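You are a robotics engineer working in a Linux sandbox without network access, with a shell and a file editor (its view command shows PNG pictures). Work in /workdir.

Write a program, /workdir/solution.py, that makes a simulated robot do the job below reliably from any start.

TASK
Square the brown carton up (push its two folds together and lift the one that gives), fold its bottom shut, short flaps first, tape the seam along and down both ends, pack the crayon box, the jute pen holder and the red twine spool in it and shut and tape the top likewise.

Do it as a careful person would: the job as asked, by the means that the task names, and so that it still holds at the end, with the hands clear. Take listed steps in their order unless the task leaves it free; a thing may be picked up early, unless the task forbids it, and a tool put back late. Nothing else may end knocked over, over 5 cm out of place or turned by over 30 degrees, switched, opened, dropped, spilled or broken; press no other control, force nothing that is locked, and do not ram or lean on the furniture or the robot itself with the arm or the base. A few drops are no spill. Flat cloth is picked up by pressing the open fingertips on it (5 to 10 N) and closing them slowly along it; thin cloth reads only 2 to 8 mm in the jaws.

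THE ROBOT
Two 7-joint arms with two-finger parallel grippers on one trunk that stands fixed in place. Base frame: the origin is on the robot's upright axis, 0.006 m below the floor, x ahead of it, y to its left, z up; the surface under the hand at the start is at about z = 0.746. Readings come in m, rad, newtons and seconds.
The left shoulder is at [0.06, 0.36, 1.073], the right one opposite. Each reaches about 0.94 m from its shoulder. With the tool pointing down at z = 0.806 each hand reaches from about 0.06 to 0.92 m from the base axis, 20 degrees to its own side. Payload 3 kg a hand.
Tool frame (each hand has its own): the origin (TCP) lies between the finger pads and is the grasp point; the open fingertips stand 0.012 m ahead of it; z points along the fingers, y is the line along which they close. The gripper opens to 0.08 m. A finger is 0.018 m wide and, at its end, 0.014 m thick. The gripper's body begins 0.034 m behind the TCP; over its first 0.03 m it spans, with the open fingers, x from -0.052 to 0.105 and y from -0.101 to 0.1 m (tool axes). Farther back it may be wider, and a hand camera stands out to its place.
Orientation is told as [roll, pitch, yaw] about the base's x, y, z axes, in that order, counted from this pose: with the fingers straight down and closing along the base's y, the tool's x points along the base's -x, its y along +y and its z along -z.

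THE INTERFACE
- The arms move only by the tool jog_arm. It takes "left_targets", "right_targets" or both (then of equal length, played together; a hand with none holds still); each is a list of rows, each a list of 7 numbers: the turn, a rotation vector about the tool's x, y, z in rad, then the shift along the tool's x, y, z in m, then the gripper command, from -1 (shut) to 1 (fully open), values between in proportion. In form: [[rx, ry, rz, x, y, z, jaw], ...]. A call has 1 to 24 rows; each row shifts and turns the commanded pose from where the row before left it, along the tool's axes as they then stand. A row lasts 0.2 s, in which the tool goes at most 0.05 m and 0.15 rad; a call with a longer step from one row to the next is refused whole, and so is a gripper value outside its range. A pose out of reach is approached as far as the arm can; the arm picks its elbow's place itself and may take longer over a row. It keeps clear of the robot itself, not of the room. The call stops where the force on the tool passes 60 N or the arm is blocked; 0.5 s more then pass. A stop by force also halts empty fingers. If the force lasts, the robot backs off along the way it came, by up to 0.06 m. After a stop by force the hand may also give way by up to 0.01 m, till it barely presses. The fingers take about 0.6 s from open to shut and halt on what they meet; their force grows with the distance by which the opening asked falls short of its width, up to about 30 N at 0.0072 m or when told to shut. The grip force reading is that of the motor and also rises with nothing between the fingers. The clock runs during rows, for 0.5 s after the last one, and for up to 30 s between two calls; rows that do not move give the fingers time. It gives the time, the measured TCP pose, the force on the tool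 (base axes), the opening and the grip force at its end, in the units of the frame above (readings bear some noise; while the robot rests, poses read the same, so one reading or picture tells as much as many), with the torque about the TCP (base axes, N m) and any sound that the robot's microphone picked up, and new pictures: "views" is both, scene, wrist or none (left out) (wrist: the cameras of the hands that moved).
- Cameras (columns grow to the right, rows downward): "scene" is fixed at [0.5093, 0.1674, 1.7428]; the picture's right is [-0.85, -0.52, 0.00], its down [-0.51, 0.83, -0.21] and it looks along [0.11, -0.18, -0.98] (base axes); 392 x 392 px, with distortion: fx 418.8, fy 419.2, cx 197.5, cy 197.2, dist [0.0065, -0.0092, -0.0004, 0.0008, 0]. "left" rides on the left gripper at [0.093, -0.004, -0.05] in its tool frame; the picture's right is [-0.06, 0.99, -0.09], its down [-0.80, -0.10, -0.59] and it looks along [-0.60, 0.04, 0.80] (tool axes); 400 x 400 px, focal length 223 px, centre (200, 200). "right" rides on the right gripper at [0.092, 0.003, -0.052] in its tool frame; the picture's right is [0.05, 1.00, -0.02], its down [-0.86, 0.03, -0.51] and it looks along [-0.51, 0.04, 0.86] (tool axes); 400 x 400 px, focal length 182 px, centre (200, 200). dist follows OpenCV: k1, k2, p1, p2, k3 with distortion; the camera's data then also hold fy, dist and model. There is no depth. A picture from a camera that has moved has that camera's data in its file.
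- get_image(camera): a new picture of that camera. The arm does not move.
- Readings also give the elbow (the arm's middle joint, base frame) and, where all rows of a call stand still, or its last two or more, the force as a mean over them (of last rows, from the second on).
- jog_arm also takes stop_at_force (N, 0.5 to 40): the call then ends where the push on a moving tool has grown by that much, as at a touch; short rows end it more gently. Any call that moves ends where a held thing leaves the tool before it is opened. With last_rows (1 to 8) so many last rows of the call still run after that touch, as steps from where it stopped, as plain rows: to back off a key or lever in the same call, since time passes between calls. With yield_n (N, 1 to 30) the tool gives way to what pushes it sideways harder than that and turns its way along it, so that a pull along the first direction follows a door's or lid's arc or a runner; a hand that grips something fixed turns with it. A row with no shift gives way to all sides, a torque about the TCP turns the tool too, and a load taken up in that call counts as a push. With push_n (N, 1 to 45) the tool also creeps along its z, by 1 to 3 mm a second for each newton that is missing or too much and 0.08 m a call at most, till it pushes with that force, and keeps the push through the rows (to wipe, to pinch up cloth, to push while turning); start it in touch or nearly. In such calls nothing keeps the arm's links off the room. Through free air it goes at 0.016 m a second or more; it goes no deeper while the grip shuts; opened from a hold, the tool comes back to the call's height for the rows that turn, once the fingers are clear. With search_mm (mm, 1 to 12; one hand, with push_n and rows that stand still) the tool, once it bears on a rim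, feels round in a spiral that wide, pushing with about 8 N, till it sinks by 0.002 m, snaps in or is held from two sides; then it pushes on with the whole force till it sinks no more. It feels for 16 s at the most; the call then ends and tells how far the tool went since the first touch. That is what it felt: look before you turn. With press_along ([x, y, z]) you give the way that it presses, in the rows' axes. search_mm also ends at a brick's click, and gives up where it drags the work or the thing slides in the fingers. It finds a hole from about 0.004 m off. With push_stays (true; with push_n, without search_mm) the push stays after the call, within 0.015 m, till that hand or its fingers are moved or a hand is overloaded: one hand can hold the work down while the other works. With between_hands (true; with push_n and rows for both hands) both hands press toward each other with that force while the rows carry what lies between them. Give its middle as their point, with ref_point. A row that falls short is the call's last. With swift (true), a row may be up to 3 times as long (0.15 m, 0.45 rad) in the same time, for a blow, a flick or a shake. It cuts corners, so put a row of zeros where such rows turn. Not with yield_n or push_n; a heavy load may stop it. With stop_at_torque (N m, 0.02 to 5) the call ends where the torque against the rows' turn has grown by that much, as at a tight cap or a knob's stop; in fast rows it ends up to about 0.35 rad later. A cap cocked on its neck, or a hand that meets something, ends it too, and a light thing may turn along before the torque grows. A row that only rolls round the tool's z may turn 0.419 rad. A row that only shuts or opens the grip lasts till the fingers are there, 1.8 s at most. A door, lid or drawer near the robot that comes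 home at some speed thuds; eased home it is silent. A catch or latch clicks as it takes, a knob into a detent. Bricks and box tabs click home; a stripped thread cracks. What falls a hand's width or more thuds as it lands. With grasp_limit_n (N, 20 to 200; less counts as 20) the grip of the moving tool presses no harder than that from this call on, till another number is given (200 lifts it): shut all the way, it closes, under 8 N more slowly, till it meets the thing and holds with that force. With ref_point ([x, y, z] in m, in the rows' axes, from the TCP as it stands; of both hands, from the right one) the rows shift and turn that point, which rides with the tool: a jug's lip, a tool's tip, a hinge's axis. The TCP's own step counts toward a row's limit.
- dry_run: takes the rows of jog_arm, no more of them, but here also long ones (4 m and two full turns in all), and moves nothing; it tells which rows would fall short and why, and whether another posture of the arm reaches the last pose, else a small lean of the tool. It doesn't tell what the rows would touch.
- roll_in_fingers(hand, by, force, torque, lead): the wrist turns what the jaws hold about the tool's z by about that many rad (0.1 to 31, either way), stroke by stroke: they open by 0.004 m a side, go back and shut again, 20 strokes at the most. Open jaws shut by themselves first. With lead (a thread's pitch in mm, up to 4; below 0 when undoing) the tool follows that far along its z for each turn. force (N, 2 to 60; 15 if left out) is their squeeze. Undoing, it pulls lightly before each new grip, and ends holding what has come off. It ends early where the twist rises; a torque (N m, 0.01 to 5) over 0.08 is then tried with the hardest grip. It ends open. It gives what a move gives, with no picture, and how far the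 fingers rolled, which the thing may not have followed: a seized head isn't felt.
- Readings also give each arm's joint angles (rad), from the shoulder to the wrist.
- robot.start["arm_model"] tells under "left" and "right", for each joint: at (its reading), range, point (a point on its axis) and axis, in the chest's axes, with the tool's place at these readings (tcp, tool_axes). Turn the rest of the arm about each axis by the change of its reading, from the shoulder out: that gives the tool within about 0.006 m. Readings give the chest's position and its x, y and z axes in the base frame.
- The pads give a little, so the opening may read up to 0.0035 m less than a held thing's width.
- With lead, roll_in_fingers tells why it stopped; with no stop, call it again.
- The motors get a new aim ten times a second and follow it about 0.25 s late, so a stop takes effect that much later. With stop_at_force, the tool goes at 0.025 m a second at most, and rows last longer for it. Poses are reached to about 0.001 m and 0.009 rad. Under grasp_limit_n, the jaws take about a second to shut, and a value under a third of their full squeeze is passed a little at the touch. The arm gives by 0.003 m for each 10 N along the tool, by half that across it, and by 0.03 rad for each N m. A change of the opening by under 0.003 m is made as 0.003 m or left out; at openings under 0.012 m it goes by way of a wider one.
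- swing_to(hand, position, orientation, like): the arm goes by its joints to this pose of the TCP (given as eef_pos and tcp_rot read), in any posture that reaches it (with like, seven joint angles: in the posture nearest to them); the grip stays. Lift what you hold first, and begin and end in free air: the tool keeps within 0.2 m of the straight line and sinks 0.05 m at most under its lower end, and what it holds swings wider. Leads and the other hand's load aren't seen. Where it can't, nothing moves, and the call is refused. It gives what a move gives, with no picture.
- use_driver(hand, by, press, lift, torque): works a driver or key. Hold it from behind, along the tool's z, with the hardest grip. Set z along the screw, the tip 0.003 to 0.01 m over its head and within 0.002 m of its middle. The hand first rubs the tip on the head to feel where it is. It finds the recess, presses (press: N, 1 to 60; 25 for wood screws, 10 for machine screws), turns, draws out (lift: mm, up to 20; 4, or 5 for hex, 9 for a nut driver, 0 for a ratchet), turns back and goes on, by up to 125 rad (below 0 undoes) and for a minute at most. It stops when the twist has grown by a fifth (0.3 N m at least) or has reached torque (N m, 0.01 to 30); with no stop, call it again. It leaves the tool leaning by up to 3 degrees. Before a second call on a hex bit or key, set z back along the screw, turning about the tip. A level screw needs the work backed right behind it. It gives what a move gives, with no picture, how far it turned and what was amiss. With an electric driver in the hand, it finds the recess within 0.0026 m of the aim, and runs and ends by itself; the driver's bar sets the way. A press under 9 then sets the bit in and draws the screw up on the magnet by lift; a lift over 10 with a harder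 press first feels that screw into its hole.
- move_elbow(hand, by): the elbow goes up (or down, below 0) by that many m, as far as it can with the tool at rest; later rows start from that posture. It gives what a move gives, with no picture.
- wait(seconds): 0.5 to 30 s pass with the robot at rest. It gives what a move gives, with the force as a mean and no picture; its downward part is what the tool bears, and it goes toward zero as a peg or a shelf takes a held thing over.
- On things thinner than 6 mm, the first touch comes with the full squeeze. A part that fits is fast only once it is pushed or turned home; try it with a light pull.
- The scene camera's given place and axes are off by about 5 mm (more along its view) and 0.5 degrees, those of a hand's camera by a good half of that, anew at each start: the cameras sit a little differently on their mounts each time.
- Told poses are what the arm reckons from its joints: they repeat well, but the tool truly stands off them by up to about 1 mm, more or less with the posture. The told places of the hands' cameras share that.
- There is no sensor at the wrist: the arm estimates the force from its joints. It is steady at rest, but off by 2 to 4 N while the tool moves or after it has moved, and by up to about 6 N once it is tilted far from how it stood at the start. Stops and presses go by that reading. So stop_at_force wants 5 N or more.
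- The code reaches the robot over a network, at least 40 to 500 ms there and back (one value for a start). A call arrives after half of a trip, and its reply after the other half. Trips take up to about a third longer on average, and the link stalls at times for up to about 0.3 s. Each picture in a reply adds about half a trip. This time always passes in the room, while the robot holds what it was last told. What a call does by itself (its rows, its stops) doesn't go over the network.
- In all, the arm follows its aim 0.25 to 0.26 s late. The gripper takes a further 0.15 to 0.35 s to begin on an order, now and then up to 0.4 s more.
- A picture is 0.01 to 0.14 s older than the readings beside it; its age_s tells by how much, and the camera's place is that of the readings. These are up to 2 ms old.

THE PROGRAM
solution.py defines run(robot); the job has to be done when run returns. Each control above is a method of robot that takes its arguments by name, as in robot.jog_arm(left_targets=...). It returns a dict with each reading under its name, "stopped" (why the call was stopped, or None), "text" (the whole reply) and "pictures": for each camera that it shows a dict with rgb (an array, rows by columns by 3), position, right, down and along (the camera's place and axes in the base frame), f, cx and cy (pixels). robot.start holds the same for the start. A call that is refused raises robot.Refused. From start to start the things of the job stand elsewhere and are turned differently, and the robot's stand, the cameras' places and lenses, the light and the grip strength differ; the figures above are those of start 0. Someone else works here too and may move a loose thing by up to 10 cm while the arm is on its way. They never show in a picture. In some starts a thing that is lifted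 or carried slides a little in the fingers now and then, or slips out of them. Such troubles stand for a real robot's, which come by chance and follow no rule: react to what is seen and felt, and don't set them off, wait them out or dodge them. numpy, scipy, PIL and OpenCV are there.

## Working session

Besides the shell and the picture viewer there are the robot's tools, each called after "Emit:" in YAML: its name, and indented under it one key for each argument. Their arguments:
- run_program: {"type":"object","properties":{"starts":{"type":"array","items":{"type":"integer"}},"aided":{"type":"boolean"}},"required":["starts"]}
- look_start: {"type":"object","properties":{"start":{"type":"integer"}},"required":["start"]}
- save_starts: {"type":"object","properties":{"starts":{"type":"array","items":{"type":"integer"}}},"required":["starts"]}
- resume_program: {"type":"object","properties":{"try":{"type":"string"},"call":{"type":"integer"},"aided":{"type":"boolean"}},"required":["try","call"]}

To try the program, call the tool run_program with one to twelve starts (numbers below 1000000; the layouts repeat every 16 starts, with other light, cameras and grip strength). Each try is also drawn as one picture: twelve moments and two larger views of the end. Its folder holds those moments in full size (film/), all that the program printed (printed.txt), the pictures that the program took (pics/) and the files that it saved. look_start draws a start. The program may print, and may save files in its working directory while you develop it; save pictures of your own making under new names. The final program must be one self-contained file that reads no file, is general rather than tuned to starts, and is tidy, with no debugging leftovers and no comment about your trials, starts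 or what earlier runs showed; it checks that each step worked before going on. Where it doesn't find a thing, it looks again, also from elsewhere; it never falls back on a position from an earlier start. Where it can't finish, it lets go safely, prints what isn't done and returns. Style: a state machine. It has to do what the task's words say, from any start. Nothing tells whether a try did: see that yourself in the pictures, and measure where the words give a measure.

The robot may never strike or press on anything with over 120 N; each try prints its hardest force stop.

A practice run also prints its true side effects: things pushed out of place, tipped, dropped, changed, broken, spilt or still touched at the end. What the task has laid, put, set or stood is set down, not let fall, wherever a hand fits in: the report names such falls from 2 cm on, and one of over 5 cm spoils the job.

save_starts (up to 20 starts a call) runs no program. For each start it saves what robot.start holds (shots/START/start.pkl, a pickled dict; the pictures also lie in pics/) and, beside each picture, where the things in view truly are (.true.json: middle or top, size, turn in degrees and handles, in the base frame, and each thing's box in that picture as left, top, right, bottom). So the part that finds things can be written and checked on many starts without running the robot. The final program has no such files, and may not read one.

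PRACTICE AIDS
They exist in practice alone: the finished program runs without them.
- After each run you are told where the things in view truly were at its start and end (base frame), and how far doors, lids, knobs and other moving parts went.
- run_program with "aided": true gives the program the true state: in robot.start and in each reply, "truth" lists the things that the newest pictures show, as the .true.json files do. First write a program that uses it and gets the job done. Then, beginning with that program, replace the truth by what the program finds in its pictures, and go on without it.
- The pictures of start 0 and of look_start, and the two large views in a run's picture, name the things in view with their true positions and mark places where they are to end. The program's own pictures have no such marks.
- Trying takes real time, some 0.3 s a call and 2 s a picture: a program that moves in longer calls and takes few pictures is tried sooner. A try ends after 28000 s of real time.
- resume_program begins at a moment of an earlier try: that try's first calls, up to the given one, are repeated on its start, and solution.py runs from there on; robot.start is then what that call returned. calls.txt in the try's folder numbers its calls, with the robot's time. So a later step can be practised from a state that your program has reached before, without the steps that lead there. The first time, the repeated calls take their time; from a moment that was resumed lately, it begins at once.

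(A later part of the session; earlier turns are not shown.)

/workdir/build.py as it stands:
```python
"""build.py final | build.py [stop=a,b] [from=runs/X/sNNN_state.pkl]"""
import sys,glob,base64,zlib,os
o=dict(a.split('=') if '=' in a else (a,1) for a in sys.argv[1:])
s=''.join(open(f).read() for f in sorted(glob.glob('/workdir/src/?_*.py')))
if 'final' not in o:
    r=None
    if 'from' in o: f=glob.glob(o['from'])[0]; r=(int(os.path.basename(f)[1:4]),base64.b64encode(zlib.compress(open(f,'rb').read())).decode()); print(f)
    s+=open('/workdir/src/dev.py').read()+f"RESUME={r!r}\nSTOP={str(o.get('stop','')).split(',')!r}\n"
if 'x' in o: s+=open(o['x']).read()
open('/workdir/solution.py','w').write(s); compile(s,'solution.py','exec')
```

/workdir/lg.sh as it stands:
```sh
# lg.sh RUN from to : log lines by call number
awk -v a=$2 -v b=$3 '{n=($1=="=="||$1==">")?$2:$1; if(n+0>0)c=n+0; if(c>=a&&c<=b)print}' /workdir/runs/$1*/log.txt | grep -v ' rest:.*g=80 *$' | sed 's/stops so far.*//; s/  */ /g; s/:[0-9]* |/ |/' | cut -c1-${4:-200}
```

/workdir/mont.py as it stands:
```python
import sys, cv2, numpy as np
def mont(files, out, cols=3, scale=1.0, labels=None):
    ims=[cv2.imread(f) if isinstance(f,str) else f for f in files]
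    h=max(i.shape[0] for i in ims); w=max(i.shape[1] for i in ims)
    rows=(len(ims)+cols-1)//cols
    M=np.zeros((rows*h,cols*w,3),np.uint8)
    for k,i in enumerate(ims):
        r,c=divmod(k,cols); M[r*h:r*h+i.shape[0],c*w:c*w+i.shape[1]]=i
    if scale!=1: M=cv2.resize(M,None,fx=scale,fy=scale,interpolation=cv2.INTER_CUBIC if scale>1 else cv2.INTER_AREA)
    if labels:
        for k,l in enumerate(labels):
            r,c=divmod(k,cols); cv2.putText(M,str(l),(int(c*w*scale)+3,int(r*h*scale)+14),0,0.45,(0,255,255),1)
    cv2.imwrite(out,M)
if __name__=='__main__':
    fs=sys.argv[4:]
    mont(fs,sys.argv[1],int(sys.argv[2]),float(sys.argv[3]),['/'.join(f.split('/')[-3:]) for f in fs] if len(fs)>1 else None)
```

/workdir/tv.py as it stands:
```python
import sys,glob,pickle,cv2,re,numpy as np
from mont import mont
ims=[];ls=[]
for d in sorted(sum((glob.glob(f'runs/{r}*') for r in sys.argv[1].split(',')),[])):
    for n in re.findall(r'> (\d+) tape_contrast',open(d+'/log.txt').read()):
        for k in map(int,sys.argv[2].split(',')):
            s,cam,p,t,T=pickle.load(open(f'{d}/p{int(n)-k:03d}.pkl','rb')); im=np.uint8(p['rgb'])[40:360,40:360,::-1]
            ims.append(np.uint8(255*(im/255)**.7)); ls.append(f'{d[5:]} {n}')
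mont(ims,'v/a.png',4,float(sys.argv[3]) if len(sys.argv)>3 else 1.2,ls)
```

```bash
cd /workdir && bash lg.sh 101_start100 84 215 150 | grep -v "find " | cut -c1-150 | head -150
```

```text
 > 84 fitted 0.57 across 587,-11,731/-7.7 (0, 0, 0, 3) skew 0 moved 2,-1
== 84 fold_short t=154 
 85 fold_short | l 615,157,951 F=-4,0,0 g=59 | r 578,-182,951 F=2,0,1 g=60 
 86 fold_short | l 607,102,939 F=-6,0,6 g=59 | r 588,-128,939 e=1,-1,2 r=0 F=3,-4,5 g=60 
 87 fold_short | l 606,96,930 F=-5,0,7 g=59 | r 588,-120,931 e=1,1,3 r=1 F=3,0,7 g=60 
 88 fold_short | l 607,95,926 e=0,0,4 r=1 F=-3,1,11 g=59 | r 588,-120,926 e=0,0,4 r=1 F=2,0,9 g=60 
 89 fold_short | l 607,95,923 e=1,-1,7 r=1 F=-4,-1,13 g=59 | r 588,-121,923 e=1,1,6 r=1 F=1,1,12 g=60 
 90 fold_short | l 608,98,923 e=1,-2,9 r=1 F=-3,-2,15 g=60 | r 588,-122,922 e=1,2,8 r=1 F=1,3,15 g=60 
 91 fold_short | l 611,97,922 e=-2,-1,8 r=1 F=-10,1,16 g=60 | r 584,-125,921 e=3,-1,7 r=1 F=7,-2,12 g=60 
 92 fold_short | l 615,97,921 e=-2,-1,7 r=1 F=-9,1,14 g=59 | r 579,-125,920 e=2,-2,7 r=1 F=6,-3,11 g=60 
 93 fold_short | l 616,98,920 e=-1,-3,12 r=2 F=-9,-3,24 g=60 | r 580,-125,919 e=3,1,12 r=2 F=6,3,20 g=60 
 94 fold_short | l 616,100,919 e=3,-2,12 r=1 F=2,-5,19 g=60 | r 580,-125,919 e=-1,1,12 r=1 F=-5,1,22 g=61 
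 95 fold_short | l 617,100,919 e=-1,-2,11 r=1 F=-9,-1,22 g=60 | r 580,-125,919 e=4,1,12 r=1 F=5,1,18 g=60 
!! fold_short: the short flaps bind
 96 retrace | l 616,100,919 e=3,-2,12 r=1 F=3,-4,19 g=60 | r 580,-125,919 e=0,1,11 r=1 F=-5,1,20 g=61 
 97 retrace | l 616,100,919 e=-1,-1,11 r=1 F=-9,-1,21 g=60 | r 580,-126,919 e=4,1,12 r=1 F=8,1,17 g=60 
 98 retrace | l 616,100,919 e=-1,1,5 r=1 F=-8,4,11 g=59 | r 579,-125,919 e=2,-2,5 r=1 F=5,-4,8 g=60 
 99 retrace | l 615,100,919 e=2,1,5 r=1 F=3,1,10 g=59 | r 580,-124,919 e=-1,-1,5 r=1 F=-5,-5,11 g=60 
 100 retrace | l 610,101,919 e=3,1,6 r=1 F=5,1,9 g=59 | r 585,-124,920 e=-2,0,6 r=1 F=-7,-2,13 g=60 
 101 retrace | l 607,98,919 F=-2,2,4 g=59 | r 587,-122,918 F=0,-2,5 g=60 
 102 retrace | l 606,96,923 F=0,1,0 g=59 | r 587,-120,923 F=-1,-2,3 g=60 
 103 retrace | l 606,96,928 F=-4,0,-2 g=59 | r 587,-121,928 F=1,0,1 g=60 
 104 retrace | l 607,101,937 F=-2,-2,-1 g=59 | r 586,-126,937 F=1,0,0 g=60 
 105 retrace | l 615,157,951 F=-4,-2,-2 g=59 | r 579,-182,951 F=2,0,1 g=60 
 106 retrace | l 479,160,1131 F=-2,-1,0 g=80 | r 436,-144,1131 F=0,0,0 g=80 
 107 let_go | l 479,160,1131 F=-2,-1,0 g=80 
 108 let_go | r 436,-144,1131 F=0,0,0 g=80 
== 108 recover t=189 
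 > 113 fitted 0.50 across 588,-13,731/-8.6 (45, 45, 0, 0) skew 2 moved 1,-2
== 113 square_again t=192 
 114 square_again | l 524,80,1012 F=-1,0,1 g=53 | r 651,-106,1013 F=1,-1,1 g=50 
 115 square_again | l 524,80,973 F=-3,0,1 g=50 | r 651,-106,972 F=1,-1,1 g=50 
 116 square_again | l 524,80,973 F=-3,0,2 g=3 | r 651,-107,973 F=1,0,2 g=3 
 117 square_again | l 522,73,972 F=-2,1,0 g=3 | r 652,-100,973 F=1,-3,-1 g=3 
 118 square_again | l 524,77,1063 F=-1,0,-1 g=50 | r 652,-104,1062 F=0,1,0 g=50 
 > 123 fitted 0.49 across 589,-12,731/-7.7 (45, 45, 0, 3) skew -1 moved 1,1
== 123 fold_short t=206 
 124 fold_short | l 617,156,952 F=-3,0,0 g=60 | r 581,-183,951 F=2,0,2 g=60 
 125 fold_short | l 609,100,938 F=-3,0,0 g=60 | r 589,-127,937 F=1,-2,2 g=60 
 126 fold_short | l 608,96,928 F=-4,1,2 g=60 | r 590,-122,928 F=1,-1,2 g=60 
 127 fold_short | l 608,93,923 F=-3,-1,4 g=60 | r 590,-120,922 F=0,0,5 g=60 
 128 fold_short | l 609,95,919 F=-3,-1,4 g=60 | r 590,-122,919 F=0,0,7 g=60 
 129 fold_short | l 608,97,917 F=-2,-2,7 g=60 | r 589,-125,917 e=1,1,3 r=1 F=1,1,7 g=60 
 130 fold_short | l 609,99,910 e=0,-3,3 r=0 F=-3,-2,6 g=60 | r 589,-126,912 e=1,2,4 r=1 F=2,3,8 g=60 
 131 fold_short | l 609,101,904 e=-1,-3,3 r=0 F=-3,-4,6 g=60 | r 588,-127,905 e=1,3,3 r=1 F=3,5,7 g=60 
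 132 fold_short | l 611,118,892 F=-2,-5,4 g=60 | r 586,-143,894 e=0,4,3 r=1 F=1,8,2 g=60 
 133 fold_short | l 609,104,1032 F=-3,0,-1 g=60 | r 588,-131,1032 F=1,-1,0 g=60 
 > 138 fitted 0.52 across 587,-14,731/-8.9 (132, 153, 0, 3) skew 2 moved -2,-2
!! fold_short: the short flaps do not stay level
 139 let_go | l 482,157,1131 F=0,1,0 g=80 
 140 let_go | r 442,-147,1131 F=0,0,0 g=80 
== 140 recover t=232 
 > 145 fitted 0.54 across 587,-13,731/-9.3 (132, 153, 0, 3) skew 3 moved 0,1
== 145 square_again t=234 
 146 square_again | l 525,82,1013 F=-1,0,-1 g=50 | r 651,-108,1013 F=0,-1,0 g=50 
 147 square_again | l 525,82,973 F=-2,1,1 g=50 | r 650,-108,972 F=0,0,1 g=50 
 148 square_again | l 525,82,973 F=-2,-1,1 g=3 | r 650,-108,972 F=-2,2,0 g=3 
 149 square_again | l 524,74,972 F=0,4,0 g=3 | r 652,-101,972 F=0,-4,0 g=3 
 150 square_again | l 524,78,1063 F=-1,0,-1 g=50 | r 651,-104,1063 F=1,-1,0 g=50 
 > 155 fitted 0.56 across 589,-14,731/-9.7 (90, 93, 0, 3) skew -2 moved 2,-1
== 155 turn_along t=248 
 156 swivel | l 505,277,1131 F=-2,0,0 g=80 | r 662,-26,972 F=-1,-1,0 g=60 
 157 swivel | r 665,-27,972 F=-1,0,0 g=40 
 158 swivel | r 665,-27,972 F=-1,0,0 g=3 
 159 swivel | r 575,-86,973 F=1,-1,0 g=3 
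 160 swivel | r 575,-86,973 F=0,-1,0 g=50 
 161 swivel | r 575,-86,1053 F=-1,-1,-1 g=50 
 > 166 fitted 0.49 along 595,-13,731/-8.8 (90, 90, 0, 0) skew 3 moved 11,-1
== 166 fold_long t=267 
 167 fold_long | l 612,99,978 F=-2,0,1 g=60 | r 578,-124,978 F=1,0,2 g=60 
 168 fold_long | l 604,38,959 e=1,1,4 r=0 F=0,1,7 g=60 | r 589,-63,959 e=1,-1,4 r=0 F=2,-2,9 g=60 
 169 fold_long | l 602,29,929 e=0,-3,6 r=0 F=-3,-7,10 g=60 | r 589,-54,929 e=1,3,6 r=0 F=2,6,12 g=60 
 170 fold_long | l 616,120,1063 F=-1,-2,0 g=60 | r 576,-144,1063 F=2,0,0 g=60 
 > 175 fitted 0.48 along 594,-13,731/-8.6 (90, 90, 45, 48) skew 4 moved -1,-1
== 175 tape t=286 
 176 tape | l 509,277,1131 F=-2,0,0 g=80 
 178 approach | r 654,-418,980 F=-1,-2,0 g=60 
 180 approach | r 653,-418,891 F=0,-1,0 g=60 
 > 181 polish 646,-418,731/0.4 []
 182 approach | r 653,-419,809 F=0,-1,0 g=60 
 > 183 polish 645,-418,731/0.3 []
 184 take | r 653,-419,760 F=-1,-1,0 g=60 
 185 take | r 653,-419,760 F=-2,-1,2 g=22 T=-0.40 
 > 186 red_share 0.189
 187 tape | r 652,-419,810 F=0,0,-5 g=22 T=-0.18 
 189 tape | r 638,-247,1170 e=-145,-205,3 r=4 F=3,2,2 g=0 thud row 5 (right hand): the held thing left the tool; the comman 
!! tape: stopped in row 5 (right hand): the held thing left the tool; the commanded pose is now the measured one
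 190 let_go | l 510,277,1131 F=-2,1,0 g=80 
 191 let_go | r 638,-247,1170 F=3,2,1 g=0 
== 191 recover t=312 
 > 196 fitted 0.48 along 597,-1,731/-3.2 (87, 93, 45, 48) skew 3 moved 0,12
== 196 retrieve t=318 
 197 make_way | l 349,270,1080 F=-2,0,1 g=80 
 198 look_down | r 636,-243,1042 F=0,0,-1 g=80 
 200 look_down | r 636,-244,1041 F=-1,-1,0 g=80 
 > 201 hunt Gun 777,-218,731/150.0
 202 make_way | l 350,270,1080 F=-1,-1,0 g=80 
 204 make_way | l 350,270,1080 F=-1,-1,0 g=80 
 206 approach | r 771,-214,981 F=-1,-1,0 g=60 
 208 approach | r 770,-213,890 F=-1,-1,0 g=60 
 > 209 polish 777,-219,731/148.2 []
 210 approach | r 771,-214,810 F=0,-1,0 g=60 
 > 211 polish 777,-219,731/147.7 []
 212 take | r 770,-214,760 F=0,-1,1 g=60 
 213 take | r 770,-214,760 F=-1,-1,0 g=22 T=-0.06 
 215 park | r 756,-326,980 F=-1,0,-4 g=22 T=-0.32 
```

```bash
cd /workdir && sed -n 400,691p src/g_job.py
```

```text
    # The flaps

    def on_flap(self, side, angle, radius, lean, off=0.0, face=1):
        """A fingertip on the flap at one side, `radius` from its crease; face is 1 outside and -1 inside."""
        carton = self.carton
        outward = side * carton.place.left
        along, normal = Z * cos(angle) - outward * sin(angle), face * (outward * cos(angle) + Z * sin(angle))
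        if carton.stance == "across":
            crease = carton.place.at(0.004, side * HALF_LENGTH, carton.middle + SHORT_HINGE) - 0.008 * carton.place.ahead
            axes, fingers = leaning(outward, lean, toward(carton.place.yaw + side * 158)), (-side,)
        else:
            crease = carton.place.at(0, side * HALF_WIDTH, carton.middle + LONG_HINGE)
            axes, fingers = leaning(outward, lean, outward), (-1, 1)
        return touching(axes, 0.06, crease + along * radius + normal * (0.002 + off), normal, fingers)

    def fold_short(self):
        """Bends the short flaps far in, so that they spring back to about level.

        They bind on the long flaps if the carton has sprung out of square. Pushing off their middles works against that,
        and where they bind even so, the fingertips drag the carton square."""
        hands, carton = self.hands, self.carton
        squaring = self.room.backed * (-1 if carton.upright else 1) * carton.place.ahead
        free = [(0, 0.055, 40), (15, 0.054, 40), (30, 0.052, 38), (45, 0.05, 35)]
        tight = [(57, 0.047, 33), (69, 0.044, 30), (80, 0.04, 25), (90, 0.036, 20), (105, 0.032, 20), (120, 0.03, 20)]
        deep = [(135, 0.03, 20), (150, 0.03, 12), (166, 0.03, 8), (180, 0.03, 0)]

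        def through(stations, drag=0.0):
            return lambda side: [self.on_flap(side, *s).shifted(side * (drag - 0.005) * squaring) for s in stations]

        hands.both(through([(0, 0.13, 30, 0.04), (0, 0.055, 40, 0.015)]))
        hands.both(through(free), step=0.006)
        drag = 0
        for station in tight:
            for drag in (drag, 0.0055, 0.01):
                hands.both(through([station], drag), step=0.003)
                load = np.mean([np.linalg.norm(hands.force(hand)) for hand in HANDS])
                if load < 14:
                    break
            if load > 18:
                raise Setback("the short flaps bind")
        hands.both(through(deep, drag), step=0.003)
        hands.both(through((tight + deep)[:1:-1] + [(90, 0.03, 25, 0.12)], drag), step=0.012)
        if not self.see_carton(flaps=(95, 95, *carton.flaps[LONG])).short_level:
            raise Setback("the short flaps do not stay level")
        return self.turn_along

    def square_again(self):
        """Each hand pinches a long flap and they shift the carton square, which frees short flaps that bind."""
        hands, carton = self.hands, self.carton

        def pinch(side, skew, gap, rise=0.0):
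            point = vec(-side * HALF_WIDTH, side * (0.08 + HALF_WIDTH * sin(skew)), carton.top + 0.058 + rise)
            return carried(carton.place, Frame(point, leaning(side * Y, 10, side * Y), gap))

        hands.both(lambda side: [pinch(side, carton.skew, 0.05, rise) for rise in (0.09, 0.04)])
        hands.both(lambda side: [pinch(side, carton.skew, 0.05)], step=0.01)
        hands.both(lambda side: [pinch(side, carton.skew, 0)] * 3, grasp_limit_n=200)
        hands.both(lambda side: [pinch(side, -3 * np.sign(carton.skew), 0)], step=0.002)
        hands.both(lambda side: [pinch(side, 0, 0.05)] * 3 + [pinch(side, 0, 0.05, 0.09)])
        return self.turn_along if self.see_carton(skew=0).short_level else self.fold_short

    def turn_along(self):
        self.swivel("along")
        return self.fold_long

    def turn_across(self):
        self.swivel("across")
        return self.fold_short

    def fold_long(self):
        first = int(min(0, *self.carton.flaps[LONG]))

        def arc(angles):
            return lambda side: [self.on_flap(side, angle, 0.055 - 0.015 * max(angle, 0) / 90, 35) for angle in angles]

        self.hands.both(lambda side: [self.on_flap(side, first, 0.14, 35, 0.04), self.on_flap(side, first, 0.055, 35, 0.02)])
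        if self.hands.both(arc([*range(first, 45, 15), 50]), step=0.004, stop_at_force=22):
            self.hands.retrace()
            self.see_carton()
            return self.turn_across
        self.hands.both(arc((60, 75, 90, 102)), step=0.004)
        self.hands.both(lambda side: arc((75, 60, 45, 30))(side) + [self.on_flap(side, 0, 0.14, 35, 0.04)], step=0.012)
        if min(self.see_carton(flaps=(90, 90, 45, 45)).flaps[LONG]) < 30:
            raise Setback("a long flap sprang back")
        return self.tape

    def spread(self):
        """Bends the long flaps out to let a hand into the carton; bent farther, they would not stay in later."""
        def arc(angles):
            return lambda side: [self.on_flap(side, -a, 0.055 - a / 9000, 15 + a / 10, face=-1) for a in angles]

        self.hands.both(lambda side: [self.on_flap(side, 0, radius, 15, off, -1)
                                      for radius, off in ((0.14, 0), (0.1, 0.012), (0.055, 0.012))])
        self.hands.both(arc(range(10, 101, 15)), step=0.005)
        self.hands.both(lambda side: arc(range(90, 14, -15))(side) + [self.on_flap(side, -15, 0.14, 15, face=-1)], step=0.012)
        if max(self.see_carton(flaps=(0, 0, -48, -48)).flaps[LONG]) > -35:
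            raise Setback("a long flap sprang back")
        return self.pack

    def raise_long(self):
        first = int(min(self.carton.flaps[LONG]))

        def under(side, angle, off=0.0):
            return self.on_flap(side, angle, 0.06, np.interp(angle, (-70, -20), (52, 35)), off)

        def outside(side):
            return under(side, first, 0.01).shifted(0.03 * side * self.carton.place.left)

        self.hands.both(lambda side: [outside(side).shifted(0.1 * Z), outside(side)])
        self.hands.both(lambda side: [under(side, first, 0.01)] + [under(side, a) for a in np.linspace(first, 20, 8)], step=0.006)
        self.hands.both(lambda side: [under(side, a) for a in (0, -15, -30)] + [under(side, -30).shifted(0.1 * Z)], step=0.015)
        if max(map(abs, self.see_carton(flaps=(0, 0, 0, 0)).flaps[LONG])) > 20:
            raise Setback("a long flap does not stay up")
        return self.turn_across

    # Taping

    def hold_seam(self, pose):
        """The left fingertips press both long flaps flat."""
        self.hands.one("left", pose.shifted(0.12 * Z + 0.12 * self.carton.place.left), pose.shifted(0.07 * Z))
        self.hands.one("left", pose, step=0.006)

    def leave_seam(self):
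        pose, aside = self.hands.aim["left"], self.carton.place.at(-0.07, 0.24, self.carton.top + 0.12)
        self.hands.one("left", pose.shifted(0.07 * Z), Frame(aside, pose.axes))

    def roller(self, x, z, pitch, y=0.0):
        """The right hand with the gun's roller x along the seam and z over it, the handle leaning back by pitch."""
        place = self.carton.place
        axes = tool_axes(place.left, Z * cos(pitch) - place.ahead * sin(pitch))
        return Frame(place.at(x, y, self.carton.top + z) - axes @ ROLLER, axes, 0)

    def roll(self, *stations, step=0.006):
        self.hands.one("right", *(self.roller(*station) for station in stations), step=step)
        if self.hands.pose("right").gap > self.held.width + 0.004:
            raise Setback("the tape gun has twisted in the fingers")

    def press_roller(self, end, z, pitch):
        """Edges the roller toward an end wall until the wrist's torque shows that it presses firmly, and gives its x."""
        lever = -ROLLER @ (cos(pitch), sin(pitch), 0)

        def push_at(x):
            self.roll((end * x, z, pitch))
            return -end * self.carton.place.left @ self.hands.state["right_wrist_torque"] / lever

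        x, touches, idle = 0.13, 0, push_at(0.132)
        while x > 0.107:
            x -= 0.001 if touches else 0.002
            push = push_at(x) - idle
            touches += push > 2
            if push > 5.5 or touches > 7:
                return end * x
        raise Setback("the roller does not meet the carton")

    def land_roller(self, x, pitch):
        """Lowers the roller onto the seam until it presses firmly, and gives its height."""
        idle = self.hands.force("right")[2]
        for z in np.linspace(0.007, 0.001, 5):
            self.roll((x, z, pitch), step=0.004)
            if self.hands.force("right")[2] - idle > 5.5:
                break
        return z

    def lay_leg(self, end, first, last, pitch):
        """Rolls tape along an end wall from one height to another, and gives the roller's x and the pitch.

        If no tape is heard to run, it is done again with the gun pointing more squarely at the wall, so that it can
        press harder before it pries the fingers open."""
        for pitch in pitch - end * np.array([0, 9, 18]):
            self.hands.heard = ""
            x = self.press_roller(end, first, pitch)
            self.roll((x, last, pitch))
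            if self.hands.heard.count("rip") > 1 or not self.hands.reaches("right", self.roller(end * 0.132, first, pitch - end * 9)):
                break
        return x, pitch

    def lay_strip(self):
        """Lays tape up the far end, along the seam and down the near end, and cuts it by tipping the blade in.

        The roller passes clear of the two edges, as it would catch on them."""
        place = self.carton.place
        cramped = 0.65 + 2.7 * place.local(self.room.SHOULDERS["right"])[1]
        self.hands.roll_upper_arm("right", least=cramped)  # keeps the forearm off the left hand
        self.hold_seam(Frame(place.at(-0.07, 0, self.carton.top + 0.002), tool_axes(-Z, -place.ahead), OPEN))
        self.roll((0.138, -LEG, -23), step=0.02)
        x, pitch = self.lay_leg(1, -LEG, -0.005, FAR_PITCH)
        self.roll((x + 0.004, 0, pitch), (x + 0.002, 0.018, -20), (x - 0.017, 0.018, -15), step=0.004)
        z = self.land_roller(x - 0.018, -15)
        self.roll((0.08, z, 0), (0.045, z, 1))
        self.leave_seam()
        self.hands.roll_upper_arm("right", most=1 - 2.8 * cramped)  # keeps the shoulder off the gun's handle
        self.roll((-0.095, z, 10), (-0.1, 0.0035 + z / 2, 55), step=0.008)
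        self.hold_seam(self.on_flap(1, 90, FLAP, 30, -0.008).shifted(0.04 * place.ahead))
        self.roll((-0.108, 0.0035 + z / 2, 55), (-0.112, 0.015, 55), (-0.13, 0.015, 60), step=0.003)
        x, _ = self.lay_leg(-1, -0.008, -LEG, NEAR_PITCH)
        self.hands.heard = ""
        self.roll((x, -LEG, 56), (x, -LEG, 46), (x, -LEG, 36))
        if "snap" not in self.hands.heard:
            self.roll((x + 0.003, -LEG, 28))
        self.carton = replace(self.carton, flaps=(90, 90, 90, 90), shut=True)
        self.roll((-0.15, -LEG, 36))

    def straighten_gun(self):
        """The left fingertips push the gun's plate back to where it was before it sagged in the right fingers."""
        hands, left, was, hanging = self.hands, self.carton.place.left, self.hands.aim["right"], self.roller(0, 0.08, 0)
        push = touching(leaning(left, 45, left), 0.02, hanging.at(-0.11, 0, 0.028), left)
        hands.move({"left": [push.shifted(0.14 * left)], "right": [hanging]})
        hands.one("left", push.shifted(0.05 * left), push, push, step=0.008)
        hands.move({"left": [push.shifted(0.14 * left)], "right": [hanging, was]})

    def tape(self):
        hands, gun, place = self.hands, self.room.gun, self.carton.place
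        if not place.near(self.room.work, 0.03, 10):
            return self.bring_back
        way_in = [Frame(place.at(-0.05, -0.3, 0.33), tool_axes(-Z, -place.ahead), 0), self.roller(0.02, 0.08, 0, -0.27)]
        hands.one("left", hands.aim["left"].shifted(0.12 * place.left))
        grip = self.take(gun, gun.working_grips)
        handle = hands.view("right").red_share()
        hands.one("right", hands.aim["right"].shifted(0.05 * Z), step=0.01)
        hands.one("right", hands.aim["right"].shifted(0.25 * Z), *way_in, self.roller(0.14, 0.08, -5))
        if hands.view("right").red_share() > 1.2 * handle:  # the handle has come nearer to the camera
            self.straighten_gun()
        way_back = len(hands.trail)
        try:
            self.lay_strip()
        except Setback as setback:
            if self.lost_hold():
                raise
            print(setback)
            away = 0.03 * unit(hands.aim["right"].world(ROLLER) - place.at(z=self.carton.top - 0.1))
            with suppress(Setback):
                hands.one("right", hands.aim["right"].shifted(away), step=0.01)
        del hands.trail[way_back:]
        self.leave_seam()
        home = self.gun_home if self.carton.upright else gun.place
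        hands.one("right", hands.aim["right"].shifted(0.11 * Z), *way_in[::-1], carried(home, grip).shifted(0.28 * Z, 0))
        self.put(carried(home, grip), home)
        return self.check_tape

    def check_tape(self):
        place, top = self.carton.place, self.carton.top
        views = self.rest(place, top + 0.13, (160, -35)) + self.rest(place, top + 0.22)
        if self.see_carton(views, flaps=(90, 90, 90, 90), shut=True).tape_contrast(views).min() < 0.07:
            self.carton.shut = False
            raise Setback("the strip is not whole")
        self.taped.add(self.carton.side)
        self.setbacks.clear()
        return self.retrieve if self.lost else self.tidy_up if self.carton.upright else self.tip_on_end

    def gun_at_home(self):
        return self.lost is not self.room.gun and self.room.gun.place.near(self.gun_home, 0.025, 12)

    def tidy_up(self):
        if not self.gun_at_home():
            self.park(self.room.gun, self.gun_home)

    # Packing

    def pack(self):
        """The crayon box is laid across the middle and the other two stand on it, clear of the short flaps' swing."""
        hands, room, place = self.hands, self.room, self.carton.place
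        if not room.goods:
            return self.raise_long
        thing = room.goods[0]
        hand, side = thing.hand, HANDS[thing.hand]
        self.make_way(hand)
        grip = self.take(thing, thing.working_grips)
        y, z = 0.004 * side, BOARD
        if thing is not room.box:
            y = np.clip(place.local(room.box.place.point)[1], -0.008, 0.008)
            y += HANDS[room.spool.hand] * (0.031 if thing is room.spool else -0.031)
            z += room.box.sizes[2]
        goal = Place(place.at(0, y, z), place.yaw + side * 90 - bearing(grip.axes[:, 0]))
        pose = carried(goal, grip).shifted(0, 0)
        if thing is room.box:
            edge, tilt = goal.point - side * thing.sizes[0] * place.left, turn(place.ahead, side * 15)
            pose = Frame(edge + tilt @ (pose.point - edge), tilt @ pose.axes, 0)
        over_flaps = self.carton.top + FLAP + 0.015
        hands.one(hand, hands.aim[hand].shifted(over_flaps * Z), pose.shifted((over_flaps - z) * Z), step=0.03)
        slant = side * (place.yaw - bearing(place.point - room.SHOULDERS[hand]))
        hands.roll_upper_arm(hand, least=(27 - slant) / 25, most=1.15)  # keeps the forearm off the near short flap
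        self.put(pose, goal, z - 0.0015)
        if not self.see_thing(thing, 0.04):
            self.lost = thing
            return self.recover
        room.loose.remove(thing)
        self.see_carton()
        return self.pack

    # Setbacks
```

```bash
cd /workdir && grep -n "snap" runs/101_start100/log.txt | cut -c1-160; grep -h "land_roller" runs/101_start*/log.txt | awk '{print $5,$6,$7,$8,$9}' | sed 's/e=[^ ]* r=[^ ]* //' | awk '{print $2}' | tr '\n' ' '; cat topf.py; python3 topf.py 101
```

```text
264:  278 lay_strip:1579 | r 398,21,1036 e=-3,2,2 r=2 F=-9,4,2 g=22 T=1.54 snap  
538:  568 push_at:1525 | r 863,-50,897 e=2,-1,2 r=0 F=2,3,-4 g=22 T=0.13 snap  
560:  592 lay_strip:1579 | r 387,17,962 e=-2,1,2 r=2 F=-6,3,-1 g=22 T=1.53 snap  
F=5,2,7 F=4,3,6 F=-2,-3,11 F=-2,-3,10 F=2,2,10 F=2,2,11 F=3,-1,5 F=0,-1,6 F=1,1,11 F=0,1,11 F=2,-3,0 F=2,-3,5 F=5,-4,1 F=0,2,-1 F=-2,2,0 F=-3,6,-2 F=-2,5,0 F=-2,4,-4 F=-1,3,2 F=-3,0,2 F=2,4,6 F=3,3,4 F=3,2,6 F=-3,1,9 F=-3,0,10 F=-2,-4,4 F=-3,-4,6 import glob,re,sys
for d in sorted(sum([glob.glob(f'runs/{p}*') for p in sys.argv[1:]],[])):
    L=[l for l in open(d+'/log.txt').read().splitlines() if not l.startswith('  >')]; o=[]
    for i,l in enumerate(L):
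        if ' leave_seam' in l and ' lay_strip' in L[i-1] and ' lay_strip' in L[i-2] and 'lay_leg' in L[i-3] and ' lay_strip' in L[i+1]:
            g=lambda l:(re.search(r'F=\S*,(\S+)',l).group(1),(re.search(r'T=(\S+)',l) or [0,'?'])[1])
            o.append(f"{g(L[i-3])[1]} | "+' '.join('%s/%s'%g(x) for x in (L[i-2],L[i-1],L[i+1])))
    print(d[5:],' || '.join(o))
101_start100 
101_start101 
101_start102 
101_start103 
101_start105 
101_start152 
101_start94 
101_start95 
101_start96 
101_start97 
101_start98 
101_start99 
```

```bash
cd /workdir && bash lg.sh 101_start100 262 297 150 | grep -v "find " ; echo; bash lg.sh 101_start100 550 610 150 | grep -v "find "; python3 tv.py 101_start100 0,1 1 2>&1 | tail -2
```

```text
 262 lay_strip | r 780,-18,1094 F=5,2,-4 g=22 T=0.33 
 263 land_roller | r 779,-18,1088 e=2,0,5 r=1 F=5,2,7 g=22 T=0.59 rip 
 264 lay_strip | r 676,-7,1104 e=1,0,6 r=0 F=4,3,7 g=22 T=0.49 rip, rip 
 265 leave_seam | l 550,246,1036 F=0,-1,-1 g=80 
 267 lay_strip | r 377,22,1054 e=2,1,2 r=0 F=5,3,0 g=22 T=0.02 rip, rip, rip, riprip 
 268 hold_seam | l 638,3,992 F=-3,1,1 g=60 
 269 hold_seam | l 637,2,929 e=0,-1,7 r=0 F=-7,0,15 g=60 
 270 lay_strip | r 336,27,1050 F=4,3,-2 g=22 T=0.52 
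 271 push_at | r 321,28,1013 F=3,3,-2 g=22 T=0.64 
 272 push_at | r 324,27,1013 F=0,2,-2 g=22 T=0.64 rip 
 273 push_at | r 326,28,1012 F=-3,4,-2 g=22 T=1.05 
 274 push_at | r 326,28,1012 F=-4,4,-2 g=22 T=1.04 
 275 push_at | r 326,28,1012 e=-2,2,1 r=2 F=-5,4,-2 g=22 T=1.18 
 276 push_at | r 328,28,1012 e=-2,2,1 r=2 F=-5,4,-3 g=22 T=1.33 
 277 lay_leg | r 327,28,977 e=-2,2,2 r=2 F=-5,5,-1 g=22 T=1.27 rip 
 278 lay_strip | r 398,21,1036 e=-3,2,2 r=2 F=-9,4,2 g=22 T=1.54 snap 
 279 lay_strip | r 375,23,1036 F=4,4,-3 g=22 T=0.57 
 280 leave_seam | l 550,245,1035 F=-3,-2,1 g=60 
 282 tape | r 753,-326,1040 F=-1,-2,-5 g=22 T=-0.01 
 283 put | r 751,-325,779 F=0,0,-5 g=22 T=-0.32 
 284 put | r 751,-326,760 e=-2,0,3 r=0 F=-2,-1,-3 g=22 T=-0.31 row 8 (right hand): changed by as much as was asked; the com 
 285 put | r 751,-326,760 F=-2,-1,0 g=36 
 286 put | r 751,-326,960 F=-1,0,-2 g=36 
== 286 check_tape t=496 
 > 296 fitted 0.36 along 598,1,731/-5.0 (90, 90, 90, 90) skew 3 moved 0,1
 > 296 tape_contrast 36,32,33,33,31,34,34,33,32,34,36,45,39,28,26
== 296 tip_on_end t=512 
 297 roll_over | l 609,137,1000 F=-4,0,-1 g=30 | r 586,-136,1000 F=2,0,1 g=30 

 550 tape | r 777,-38,1093 F=3,3,-3 g=22 T=0.36 
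 > 551 red_share 0.193
 552 hold_seam | l 517,-2,912 F=-3,2,1 g=80 
 553 hold_seam | l 518,-4,852 e=1,-2,10 r=0 F=-2,0,19 g=79 
 554 lay_strip | r 826,-45,946 F=2,3,-2 g=22 T=0.31 
 555 push_at | r 850,-48,919 F=3,3,-3 g=22 T=0.43 
 556 push_at | r 846,-47,919 F=3,3,-3 g=22 T=0.22 
 557 push_at | r 844,-47,919 F=4,3,-3 g=22 T=0.10 
 558 push_at | r 842,-46,919 F=4,2,-3 g=22 T=0.10 
 559 push_at | r 842,-46,919 F=4,2,-3 g=22 T=0.12 
 560 push_at | r 841,-46,919 F=4,2,-3 g=22 T=0.22 
 561 push_at | r 840,-46,919 F=4,3,-3 g=22 T=0.23 
 562 push_at | r 839,-46,919 F=4,3,-3 g=22 T=0.07 
 563 push_at | r 838,-46,920 e=2,-1,2 r=1 F=4,3,-3 g=22 T=-0.13 
 564 push_at | r 838,-46,919 F=6,3,-3 g=22 T=-0.33 
 565 lay_leg | r 837,-46,958 F=6,2,-4 g=22 T=-0.20 rip 
 567 push_at | r 864,-50,897 F=3,4,-3 g=22 T=-0.03 
 568 push_at | r 863,-50,897 e=2,-1,2 r=0 F=2,3,-4 g=22 T=0.13 snap 
 569 push_at | r 861,-49,896 F=3,2,-3 g=22 T=0.19 
 570 push_at | r 859,-48,896 F=3,2,-3 g=22 T=0.07 
 571 push_at | r 857,-48,897 F=3,2,-3 g=22 T=0.09 rip 
 572 push_at | r 856,-48,897 e=3,0,1 r=1 F=8,3,-3 g=22 T=-0.20 
 573 push_at | r 855,-49,897 e=3,-2,1 r=1 F=10,3,-3 g=22 T=-0.48 
 574 push_at | r 854,-49,897 e=4,-2,2 r=1 F=11,3,-3 g=22 T=-0.60 
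 575 lay_leg | r 854,-49,935 e=4,-2,1 r=1 F=8,4,-5 g=22 T=-0.64 rip 
 577 lay_strip | r 767,-36,1020 F=3,4,-4 g=22 T=0.40 rip 
 578 land_roller | r 766,-36,1012 e=2,-1,4 r=1 F=4,3,6 g=22 T=0.96 
 579 lay_strip | r 666,-21,1028 e=3,0,4 r=1 F=5,3,7 g=22 T=0.52 rip, rip 
 580 leave_seam | l 548,237,961 F=-2,-2,-1 g=80 
 582 lay_strip | r 368,20,980 e=3,1,2 r=0 F=3,2,0 g=22 T=0.21 rip, rip, rip, riprip, rip, rip 
 583 hold_seam | l 628,-9,918 F=-2,0,0 g=59 
 584 hold_seam | l 628,-10,855 e=1,0,7 r=0 F=-4,0,14 g=59 
 585 lay_strip | r 327,25,976 e=3,1,2 r=1 F=4,2,-3 g=22 T=0.43 
 586 push_at | r 312,27,938 F=2,3,-3 g=22 T=0.47 
 587 push_at | r 316,26,938 F=0,4,-3 g=22 T=0.75 
 588 push_at | r 316,26,938 F=0,4,-3 g=22 T=0.75 
 589 push_at | r 316,26,939 F=-2,4,-2 g=22 T=0.99 rip 
 590 push_at | r 317,26,938 F=-3,4,-3 g=22 T=1.17 
 591 lay_leg | r 318,26,902 F=-3,4,-2 g=22 T=1.05 rip 
 592 lay_strip | r 387,17,962 e=-2,1,2 r=2 F=-6,3,-1 g=22 T=1.53 snap 
 593 lay_strip | r 366,19,961 e=2,0,1 r=0 F=3,2,-3 g=22 T=0.53 
 594 leave_seam | l 549,236,961 F=-2,0,0 g=59 
 596 tape | r 663,-410,1040 F=0,-2,-6 g=22 T=-0.21 
 597 put | r 663,-410,779 F=-1,-1,-5 g=22 T=-0.10 
 598 put | r 663,-410,761 e=0,0,3 r=0 F=0,-1,-4 g=22 T=-0.21 row 8 (right hand): changed by as much as was asked; the com 
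 599 put | r 662,-409,761 F=0,-2,-1 g=36 
 600 put | r 663,-410,961 F=0,0,-2 g=36 
== 600 check_tape t=1019 
 > 610 fitted 0.36 along 586,-11,731/-8.4 (90, 90, 90, 90) skew -3 moved 0,0
 > 610 tape_contrast 37,35,33,33,32,33,33,33,32,32,35,44,36,24,23
== 610 tidy_up t=1036 
!! Done.
== end 610 
```

```bash
cd /workdir && python3 build.py
```

```text
(no output)
```

Emit:
run_program:
  starts: [106,107,108,109,110,111,112,113,114,115,116,168]

```text
start 106: the program ran to its end; ended at 894 s after 429 calls; force stops 0; side effects: none; picture: runs/103_start106/film.png
truly, at the start (base frame, m): brown carton middle [0.576, 0.106, 0.739], turned -81.0 degrees; crayon box middle [0.722, 0.372, 0.75], turned -163.0 degrees; brown carton inside top [0.529, 0.098, 0.816], turned -81.0 degrees; jute pen holder middle [0.534, 0.365, 0.775], turned -175.0 degrees; red twine spool middle [0.553, 0.463, 0.759], turned 148.0 degrees; brown carton back wall middle [0.6, -0.042, 0.748], turned to 178.0 degrees (shut 90.0, open 0.0); brown carton back bottom flap middle [0.51, -0.057, 0.748], turned to 0.0 degrees (shut 90.0, open 0.0); brown carton left wall middle [0.57, 0.14, 0.746], turned to 2.0 degrees (shut 90.0, open 0.0); brown carton right wall middle [0.605, -0.077, 0.741], turned to 2.0 degrees (shut 90.0, open 0.0); brown carton back top flap middle [0.69, -0.028, 0.748], turned to 0.0 degrees (shut 90.0, open 0.0); brown carton front bottom flap middle [0.486, 0.091, 0.739], turned to 0.0 degrees (shut 90.0, open 0.0); brown carton left bottom flap middle [0.484, 0.126, 0.746], turned to 0.0 degrees (shut 90.0, open 0.0); brown carton front top flap middle [0.666, 0.12, 0.739], turned to 0.0 degrees (shut 90.0, open 0.0); brown carton left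 top flap middle [0.656, 0.154, 0.746], turned to 0.0 degrees (shut 90.0, open 0.0); brown carton right top flap middle [0.692, -0.063, 0.741], turned to -0.0 degrees (shut 90.0, open 0.0); carton leaflet middle [0.887, 0.093, 0.87], turned -81.0 degrees
truly, at the end (base frame, m): brown carton middle [0.57, 0.09, 0.792], turned -14.0 degrees; brown carton left top flap middle [0.484, 0.034, 0.841], turned to 90.9 degrees (shut 90.0, open 0.0); brown carton front top flap middle [0.561, 0.053, 0.845], turned to 90.4 degrees (shut 90.0, open 0.0); brown carton back top flap middle [0.549, -0.023, 0.845], turned to 90.3 degrees (shut 90.0, open 0.0); brown carton back wall middle [0.54, -0.06, 0.792], turned to 92.5 degrees (shut 90.0, open 0.0); brown carton left wall middle [0.446, 0.042, 0.792], turned to 87.5 degrees (shut 90.0, open 0.0); brown carton right top flap middle [0.626, -0.004, 0.84], turned to 91.2 degrees (shut 90.0, open 0.0); brown carton right wall middle [0.663, -0.012, 0.792], turned to 87.5 degrees (shut 90.0, open 0.0)
truly, parts that move: brown carton back wall turns from 90 (shut) to 0 (open) degrees: 178 at the start, 87.2 to 178 on the way, 92.5 at the end; brown carton back bottom flap turns from 90 (shut) to 0 (open) degrees: 0 at the start, 0 to 90.3 on the way, 90 at the end; brown carton left wall turns from 90 (shut) to 0 (open) degrees: 2 at the start, 2 to 92.8 on the way, 87.5 at the end; brown carton right wall turns from 90 (shut) to 0 (open) degrees: 2 at the start, 2 to 92.8 on the way, 87.5 at the end; brown carton back top flap turns from 90 (shut) to 0 (open) degrees: 0 at the start, -97.4 to 90.4 on the way, 90.3 at the end; brown carton front bottom flap turns from 90 (shut) to 0 (open) degrees: 0 at the start, -0.7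 to 90.4 on the way, 90.2 at the end; brown carton left bottom flap turns from 90 (shut) to 0 (open) degrees: 0 at the start, 0 to 168.8 on the way, 89.9 at the end; brown carton front top flap turns from 90 (shut) to 0 (open) degrees: 0 at the start, -97.7 to 90.4 on the way, 90.4 at the end

start 107: the program ran to its end; ended at 1187 s after 571 calls; force stops 0; side effects: none; picture: runs/103_start107/film.png
truly, at the start (base frame, m): brown carton middle [0.604, 0.11, 0.74], turned -91.0 degrees; crayon box middle [0.735, 0.303, 0.75], turned -153.0 degrees; brown carton inside top [0.557, 0.11, 0.817], turned -91.0 degrees; jute pen holder middle [0.598, 0.411, 0.771], turned 32.0 degrees; red twine spool middle [0.477, 0.39, 0.76], turned 40.0 degrees; brown carton left bottom flap middle [0.517, 0.146, 0.747], turned to 0.0 degrees (shut 90.0, open 0.0); brown carton front bottom flap middle [0.513, 0.11, 0.74], turned to 0.0 degrees (shut 90.0, open 0.0); brown carton left wall middle [0.604, 0.145, 0.747], turned to 2.0 degrees (shut 90.0, open 0.0); brown carton back bottom flap middle [0.511, -0.039, 0.75], turned to 0.0 degrees (shut 90.0, open 0.0); brown carton right bottom flap middle [0.515, -0.075, 0.743], turned to -0.0 degrees (shut 90.0, open 0.0); brown carton back wall middle [0.603, -0.04, 0.75], turned to 178.0 degrees (shut 90.0, open 0.0); brown carton right wall middle [0.602, -0.076, 0.743], turned to 2.0 degrees (shut 90.0, open 0.0); brown carton left top flap middle [0.692, 0.144, 0.747], turned to 0.0 degrees (shut 90.0, open 0.0); brown carton front top flap middle [0.695, 0.109, 0.74], turned to 0.0 degrees (shut 90.0, open 0.0)
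truly, at the end (base frame, m): brown carton middle [0.568, 0.071, 0.794], turned -4.0 degrees; red tape gun middle [0.695, -0.309, 0.788], turned 12.0 degrees; brown carton back top flap middle [0.567, -0.045, 0.847], turned to 90.3 degrees (shut 90.0, open 0.0); brown carton right top flap middle [0.64, -0.012, 0.841], turned to 93.1 degrees (shut 90.0, open 0.0); brown carton back wall middle [0.565, -0.083, 0.794], turned to 92.6 degrees (shut 90.0, open 0.0); brown carton left top flap middle [0.493, 0.0, 0.842], turned to 90.9 degrees (shut 90.0, open 0.0); brown carton right wall middle [0.678, -0.013, 0.794], turned to 87.4 degrees (shut 90.0, open 0.0); brown carton front top flap middle [0.565, 0.033, 0.847], turned to 90.4 degrees (shut 90.0, open 0.0); brown carton left wall middle [0.455, 0.001, 0.794], turned to 87.4 degrees (shut 90.0, open 0.0)
truly, parts that move: brown carton left bottom flap turns from 90 (shut) to 0 (open) degrees: 0 at the start, 0 to 172 on the way, 89.7 at the end; brown carton front bottom flap turns from 90 (shut) to 0 (open) degrees: 0 at the start, 0 to 90.4 on the way, 90 at the end; brown carton left wall turns from 90 (shut) to 0 (open) degrees: 2 at the start, 2 to 100.6 on the way, 87.4 at the end; brown carton back bottom flap turns from 90 (shut) to 0 (open) degrees: 0 at the start, -0.1 to 90.3 on the way, 90 at the end; brown carton right bottom flap turns from 90 (shut) to 0 (open) degrees: -0 at the start, -0 to 167.3 on the way, 89.7 at the end; brown carton back wall turns from 90 (shut) to 0 (open) degrees: 178 at the start, 79.4 to 178 on the way, 92.6 at the end; brown carton right wall turns from 90 (shut) to 0 (open) degrees: 2 at the start, 2 to 100.6 on the way, 87.4 at the end; brown carton left top flap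 turns from 90 (shut) to 0 (open) degrees: 0 at the start, 0 to 169.9 on the way, 90.9 at the end

start 108: the program ran to its end; ended at 779 s after 412 calls; force stops 0; side effects: none; picture: runs/103_start108/film.png
truly, at the start (base frame, m): brown carton middle [0.654, 0.095, 0.743], turned -73.0 degrees; crayon box middle [0.799, 0.305, 0.753], turned -97.0 degrees; brown carton inside top [0.609, 0.081, 0.819], turned -73.0 degrees; jute pen holder middle [0.647, 0.431, 0.776], turned 128.0 degrees; red twine spool middle [0.542, 0.292, 0.763], turned 97.0 degrees; brown carton back bottom flap middle [0.611, -0.075, 0.752], turned to 0.0 degrees (shut 90.0, open 0.0); brown carton front bottom flap middle [0.567, 0.068, 0.743], turned to 0.0 degrees (shut 90.0, open 0.0); brown carton left bottom flap middle [0.56, 0.103, 0.749], turned to 0.0 degrees (shut 90.0, open 0.0); brown carton back wall middle [0.698, -0.049, 0.752], turned to 178.0 degrees (shut 90.0, open 0.0); brown carton left wall middle [0.644, 0.128, 0.749], turned to 2.0 degrees (shut 90.0, open 0.0)
truly, at the end (base frame, m): brown carton middle [0.651, 0.074, 0.796], turned -18.0 degrees; brown carton left top flap middle [0.561, 0.024, 0.845], turned to 90.3 degrees (shut 90.0, open 0.0); brown carton front top flap middle [0.639, 0.038, 0.849], turned to 90.3 degrees (shut 90.0, open 0.0); brown carton back top flap middle [0.622, -0.038, 0.849], turned to 90.3 degrees (shut 90.0, open 0.0); brown carton back wall middle [0.61, -0.074, 0.796], turned to 92.5 degrees (shut 90.0, open 0.0); brown carton left wall middle [0.524, 0.034, 0.796], turned to 87.5 degrees (shut 90.0, open 0.0); brown carton right top flap middle [0.7, -0.024, 0.844], turned to 91.2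 degrees (shut 90.0, open 0.0); brown carton right wall middle [0.737, -0.034, 0.796], turned to 87.5 degrees (shut 90.0, open 0.0)
truly, parts that move: brown carton back bottom flap turns from 90 (shut) to 0 (open) degrees: 0 at the start, -0.3 to 90.3 on the way, 90 at the end; brown carton front bottom flap turns from 90 (shut) to 0 (open) degrees: 0 at the start, 0 to 90.3 on the way, 90 at the end; brown carton left bottom flap turns from 90 (shut) to 0 (open) degrees: 0 at the start, 0 to 172 on the way, 89.7 at the end; brown carton back wall turns from 90 (shut) to 0 (open) degrees: 178 at the start, 86 to 178 on the way, 92.5 at the end; brown carton left wall turns from 90 (shut) to 0 (open) degrees: 2 at the start, 2 to 94 on the way, 87.5 at the end; brown carton left top flap turns from 90 (shut) to 0 (open) degrees: 0 at the start, 0 to 171.4 on the way, 90.3 at the end; brown carton front top flap turns from 90 (shut) to 0 (open) degrees: 0 at the start, -96.3 to 90.3 on the way, 90.3 at the end; brown carton back top flap turns from 90 (shut) to 0 (open) degrees: 0 at the start, -98.2 to 90.4 on the way, 90.3 at the end

start 109: the program ran to its end; ended at 835 s after 402 calls; force stops 0; side effects: none; picture: runs/103_start109/film.png
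truly, at the start (base frame, m): brown carton middle [0.646, -0.039, 0.746], turned -77.0 degrees; crayon box middle [0.804, 0.195, 0.756], turned -46.0 degrees; brown carton inside top [0.6, -0.049, 0.822], turned -77.0 degrees; jute pen holder middle [0.722, 0.262, 0.776], turned 104.0 degrees; red twine spool middle [0.628, 0.211, 0.765], turned 102.0 degrees; brown carton back bottom flap middle [0.59, -0.205, 0.755], turned to 0.0 degrees (shut 90.0, open 0.0); brown carton front bottom flap middle [0.557, -0.059, 0.746], turned to 0.0 degrees (shut 90.0, open 0.0); brown carton left bottom flap middle [0.553, -0.024, 0.752], turned to 0.0 degrees (shut 90.0, open 0.0); brown carton right bottom flap middle [0.602, -0.239, 0.748], turned to -0.0 degrees (shut 90.0, open 0.0); brown carton back wall middle [0.679, -0.185, 0.755], turned to 178.0 degrees (shut 90.0, open 0.0); brown carton left wall middle [0.638, -0.005, 0.752], turned to 2.0 degrees (shut 90.0, open 0.0); brown carton right wall middle [0.687, -0.219, 0.748], turned to 2.0 degrees (shut 90.0, open 0.0); brown carton back top flap middle [0.768, -0.165, 0.755], turned to 0.0 degrees (shut 90.0, open 0.0); brown carton left top flap middle [0.724, 0.015, 0.752], turned to 0.0 degrees (shut 90.0, open 0.0); brown carton front top flap middle [0.735, -0.019, 0.746], turned to 0.0 degrees (shut 90.0, open 0.0)
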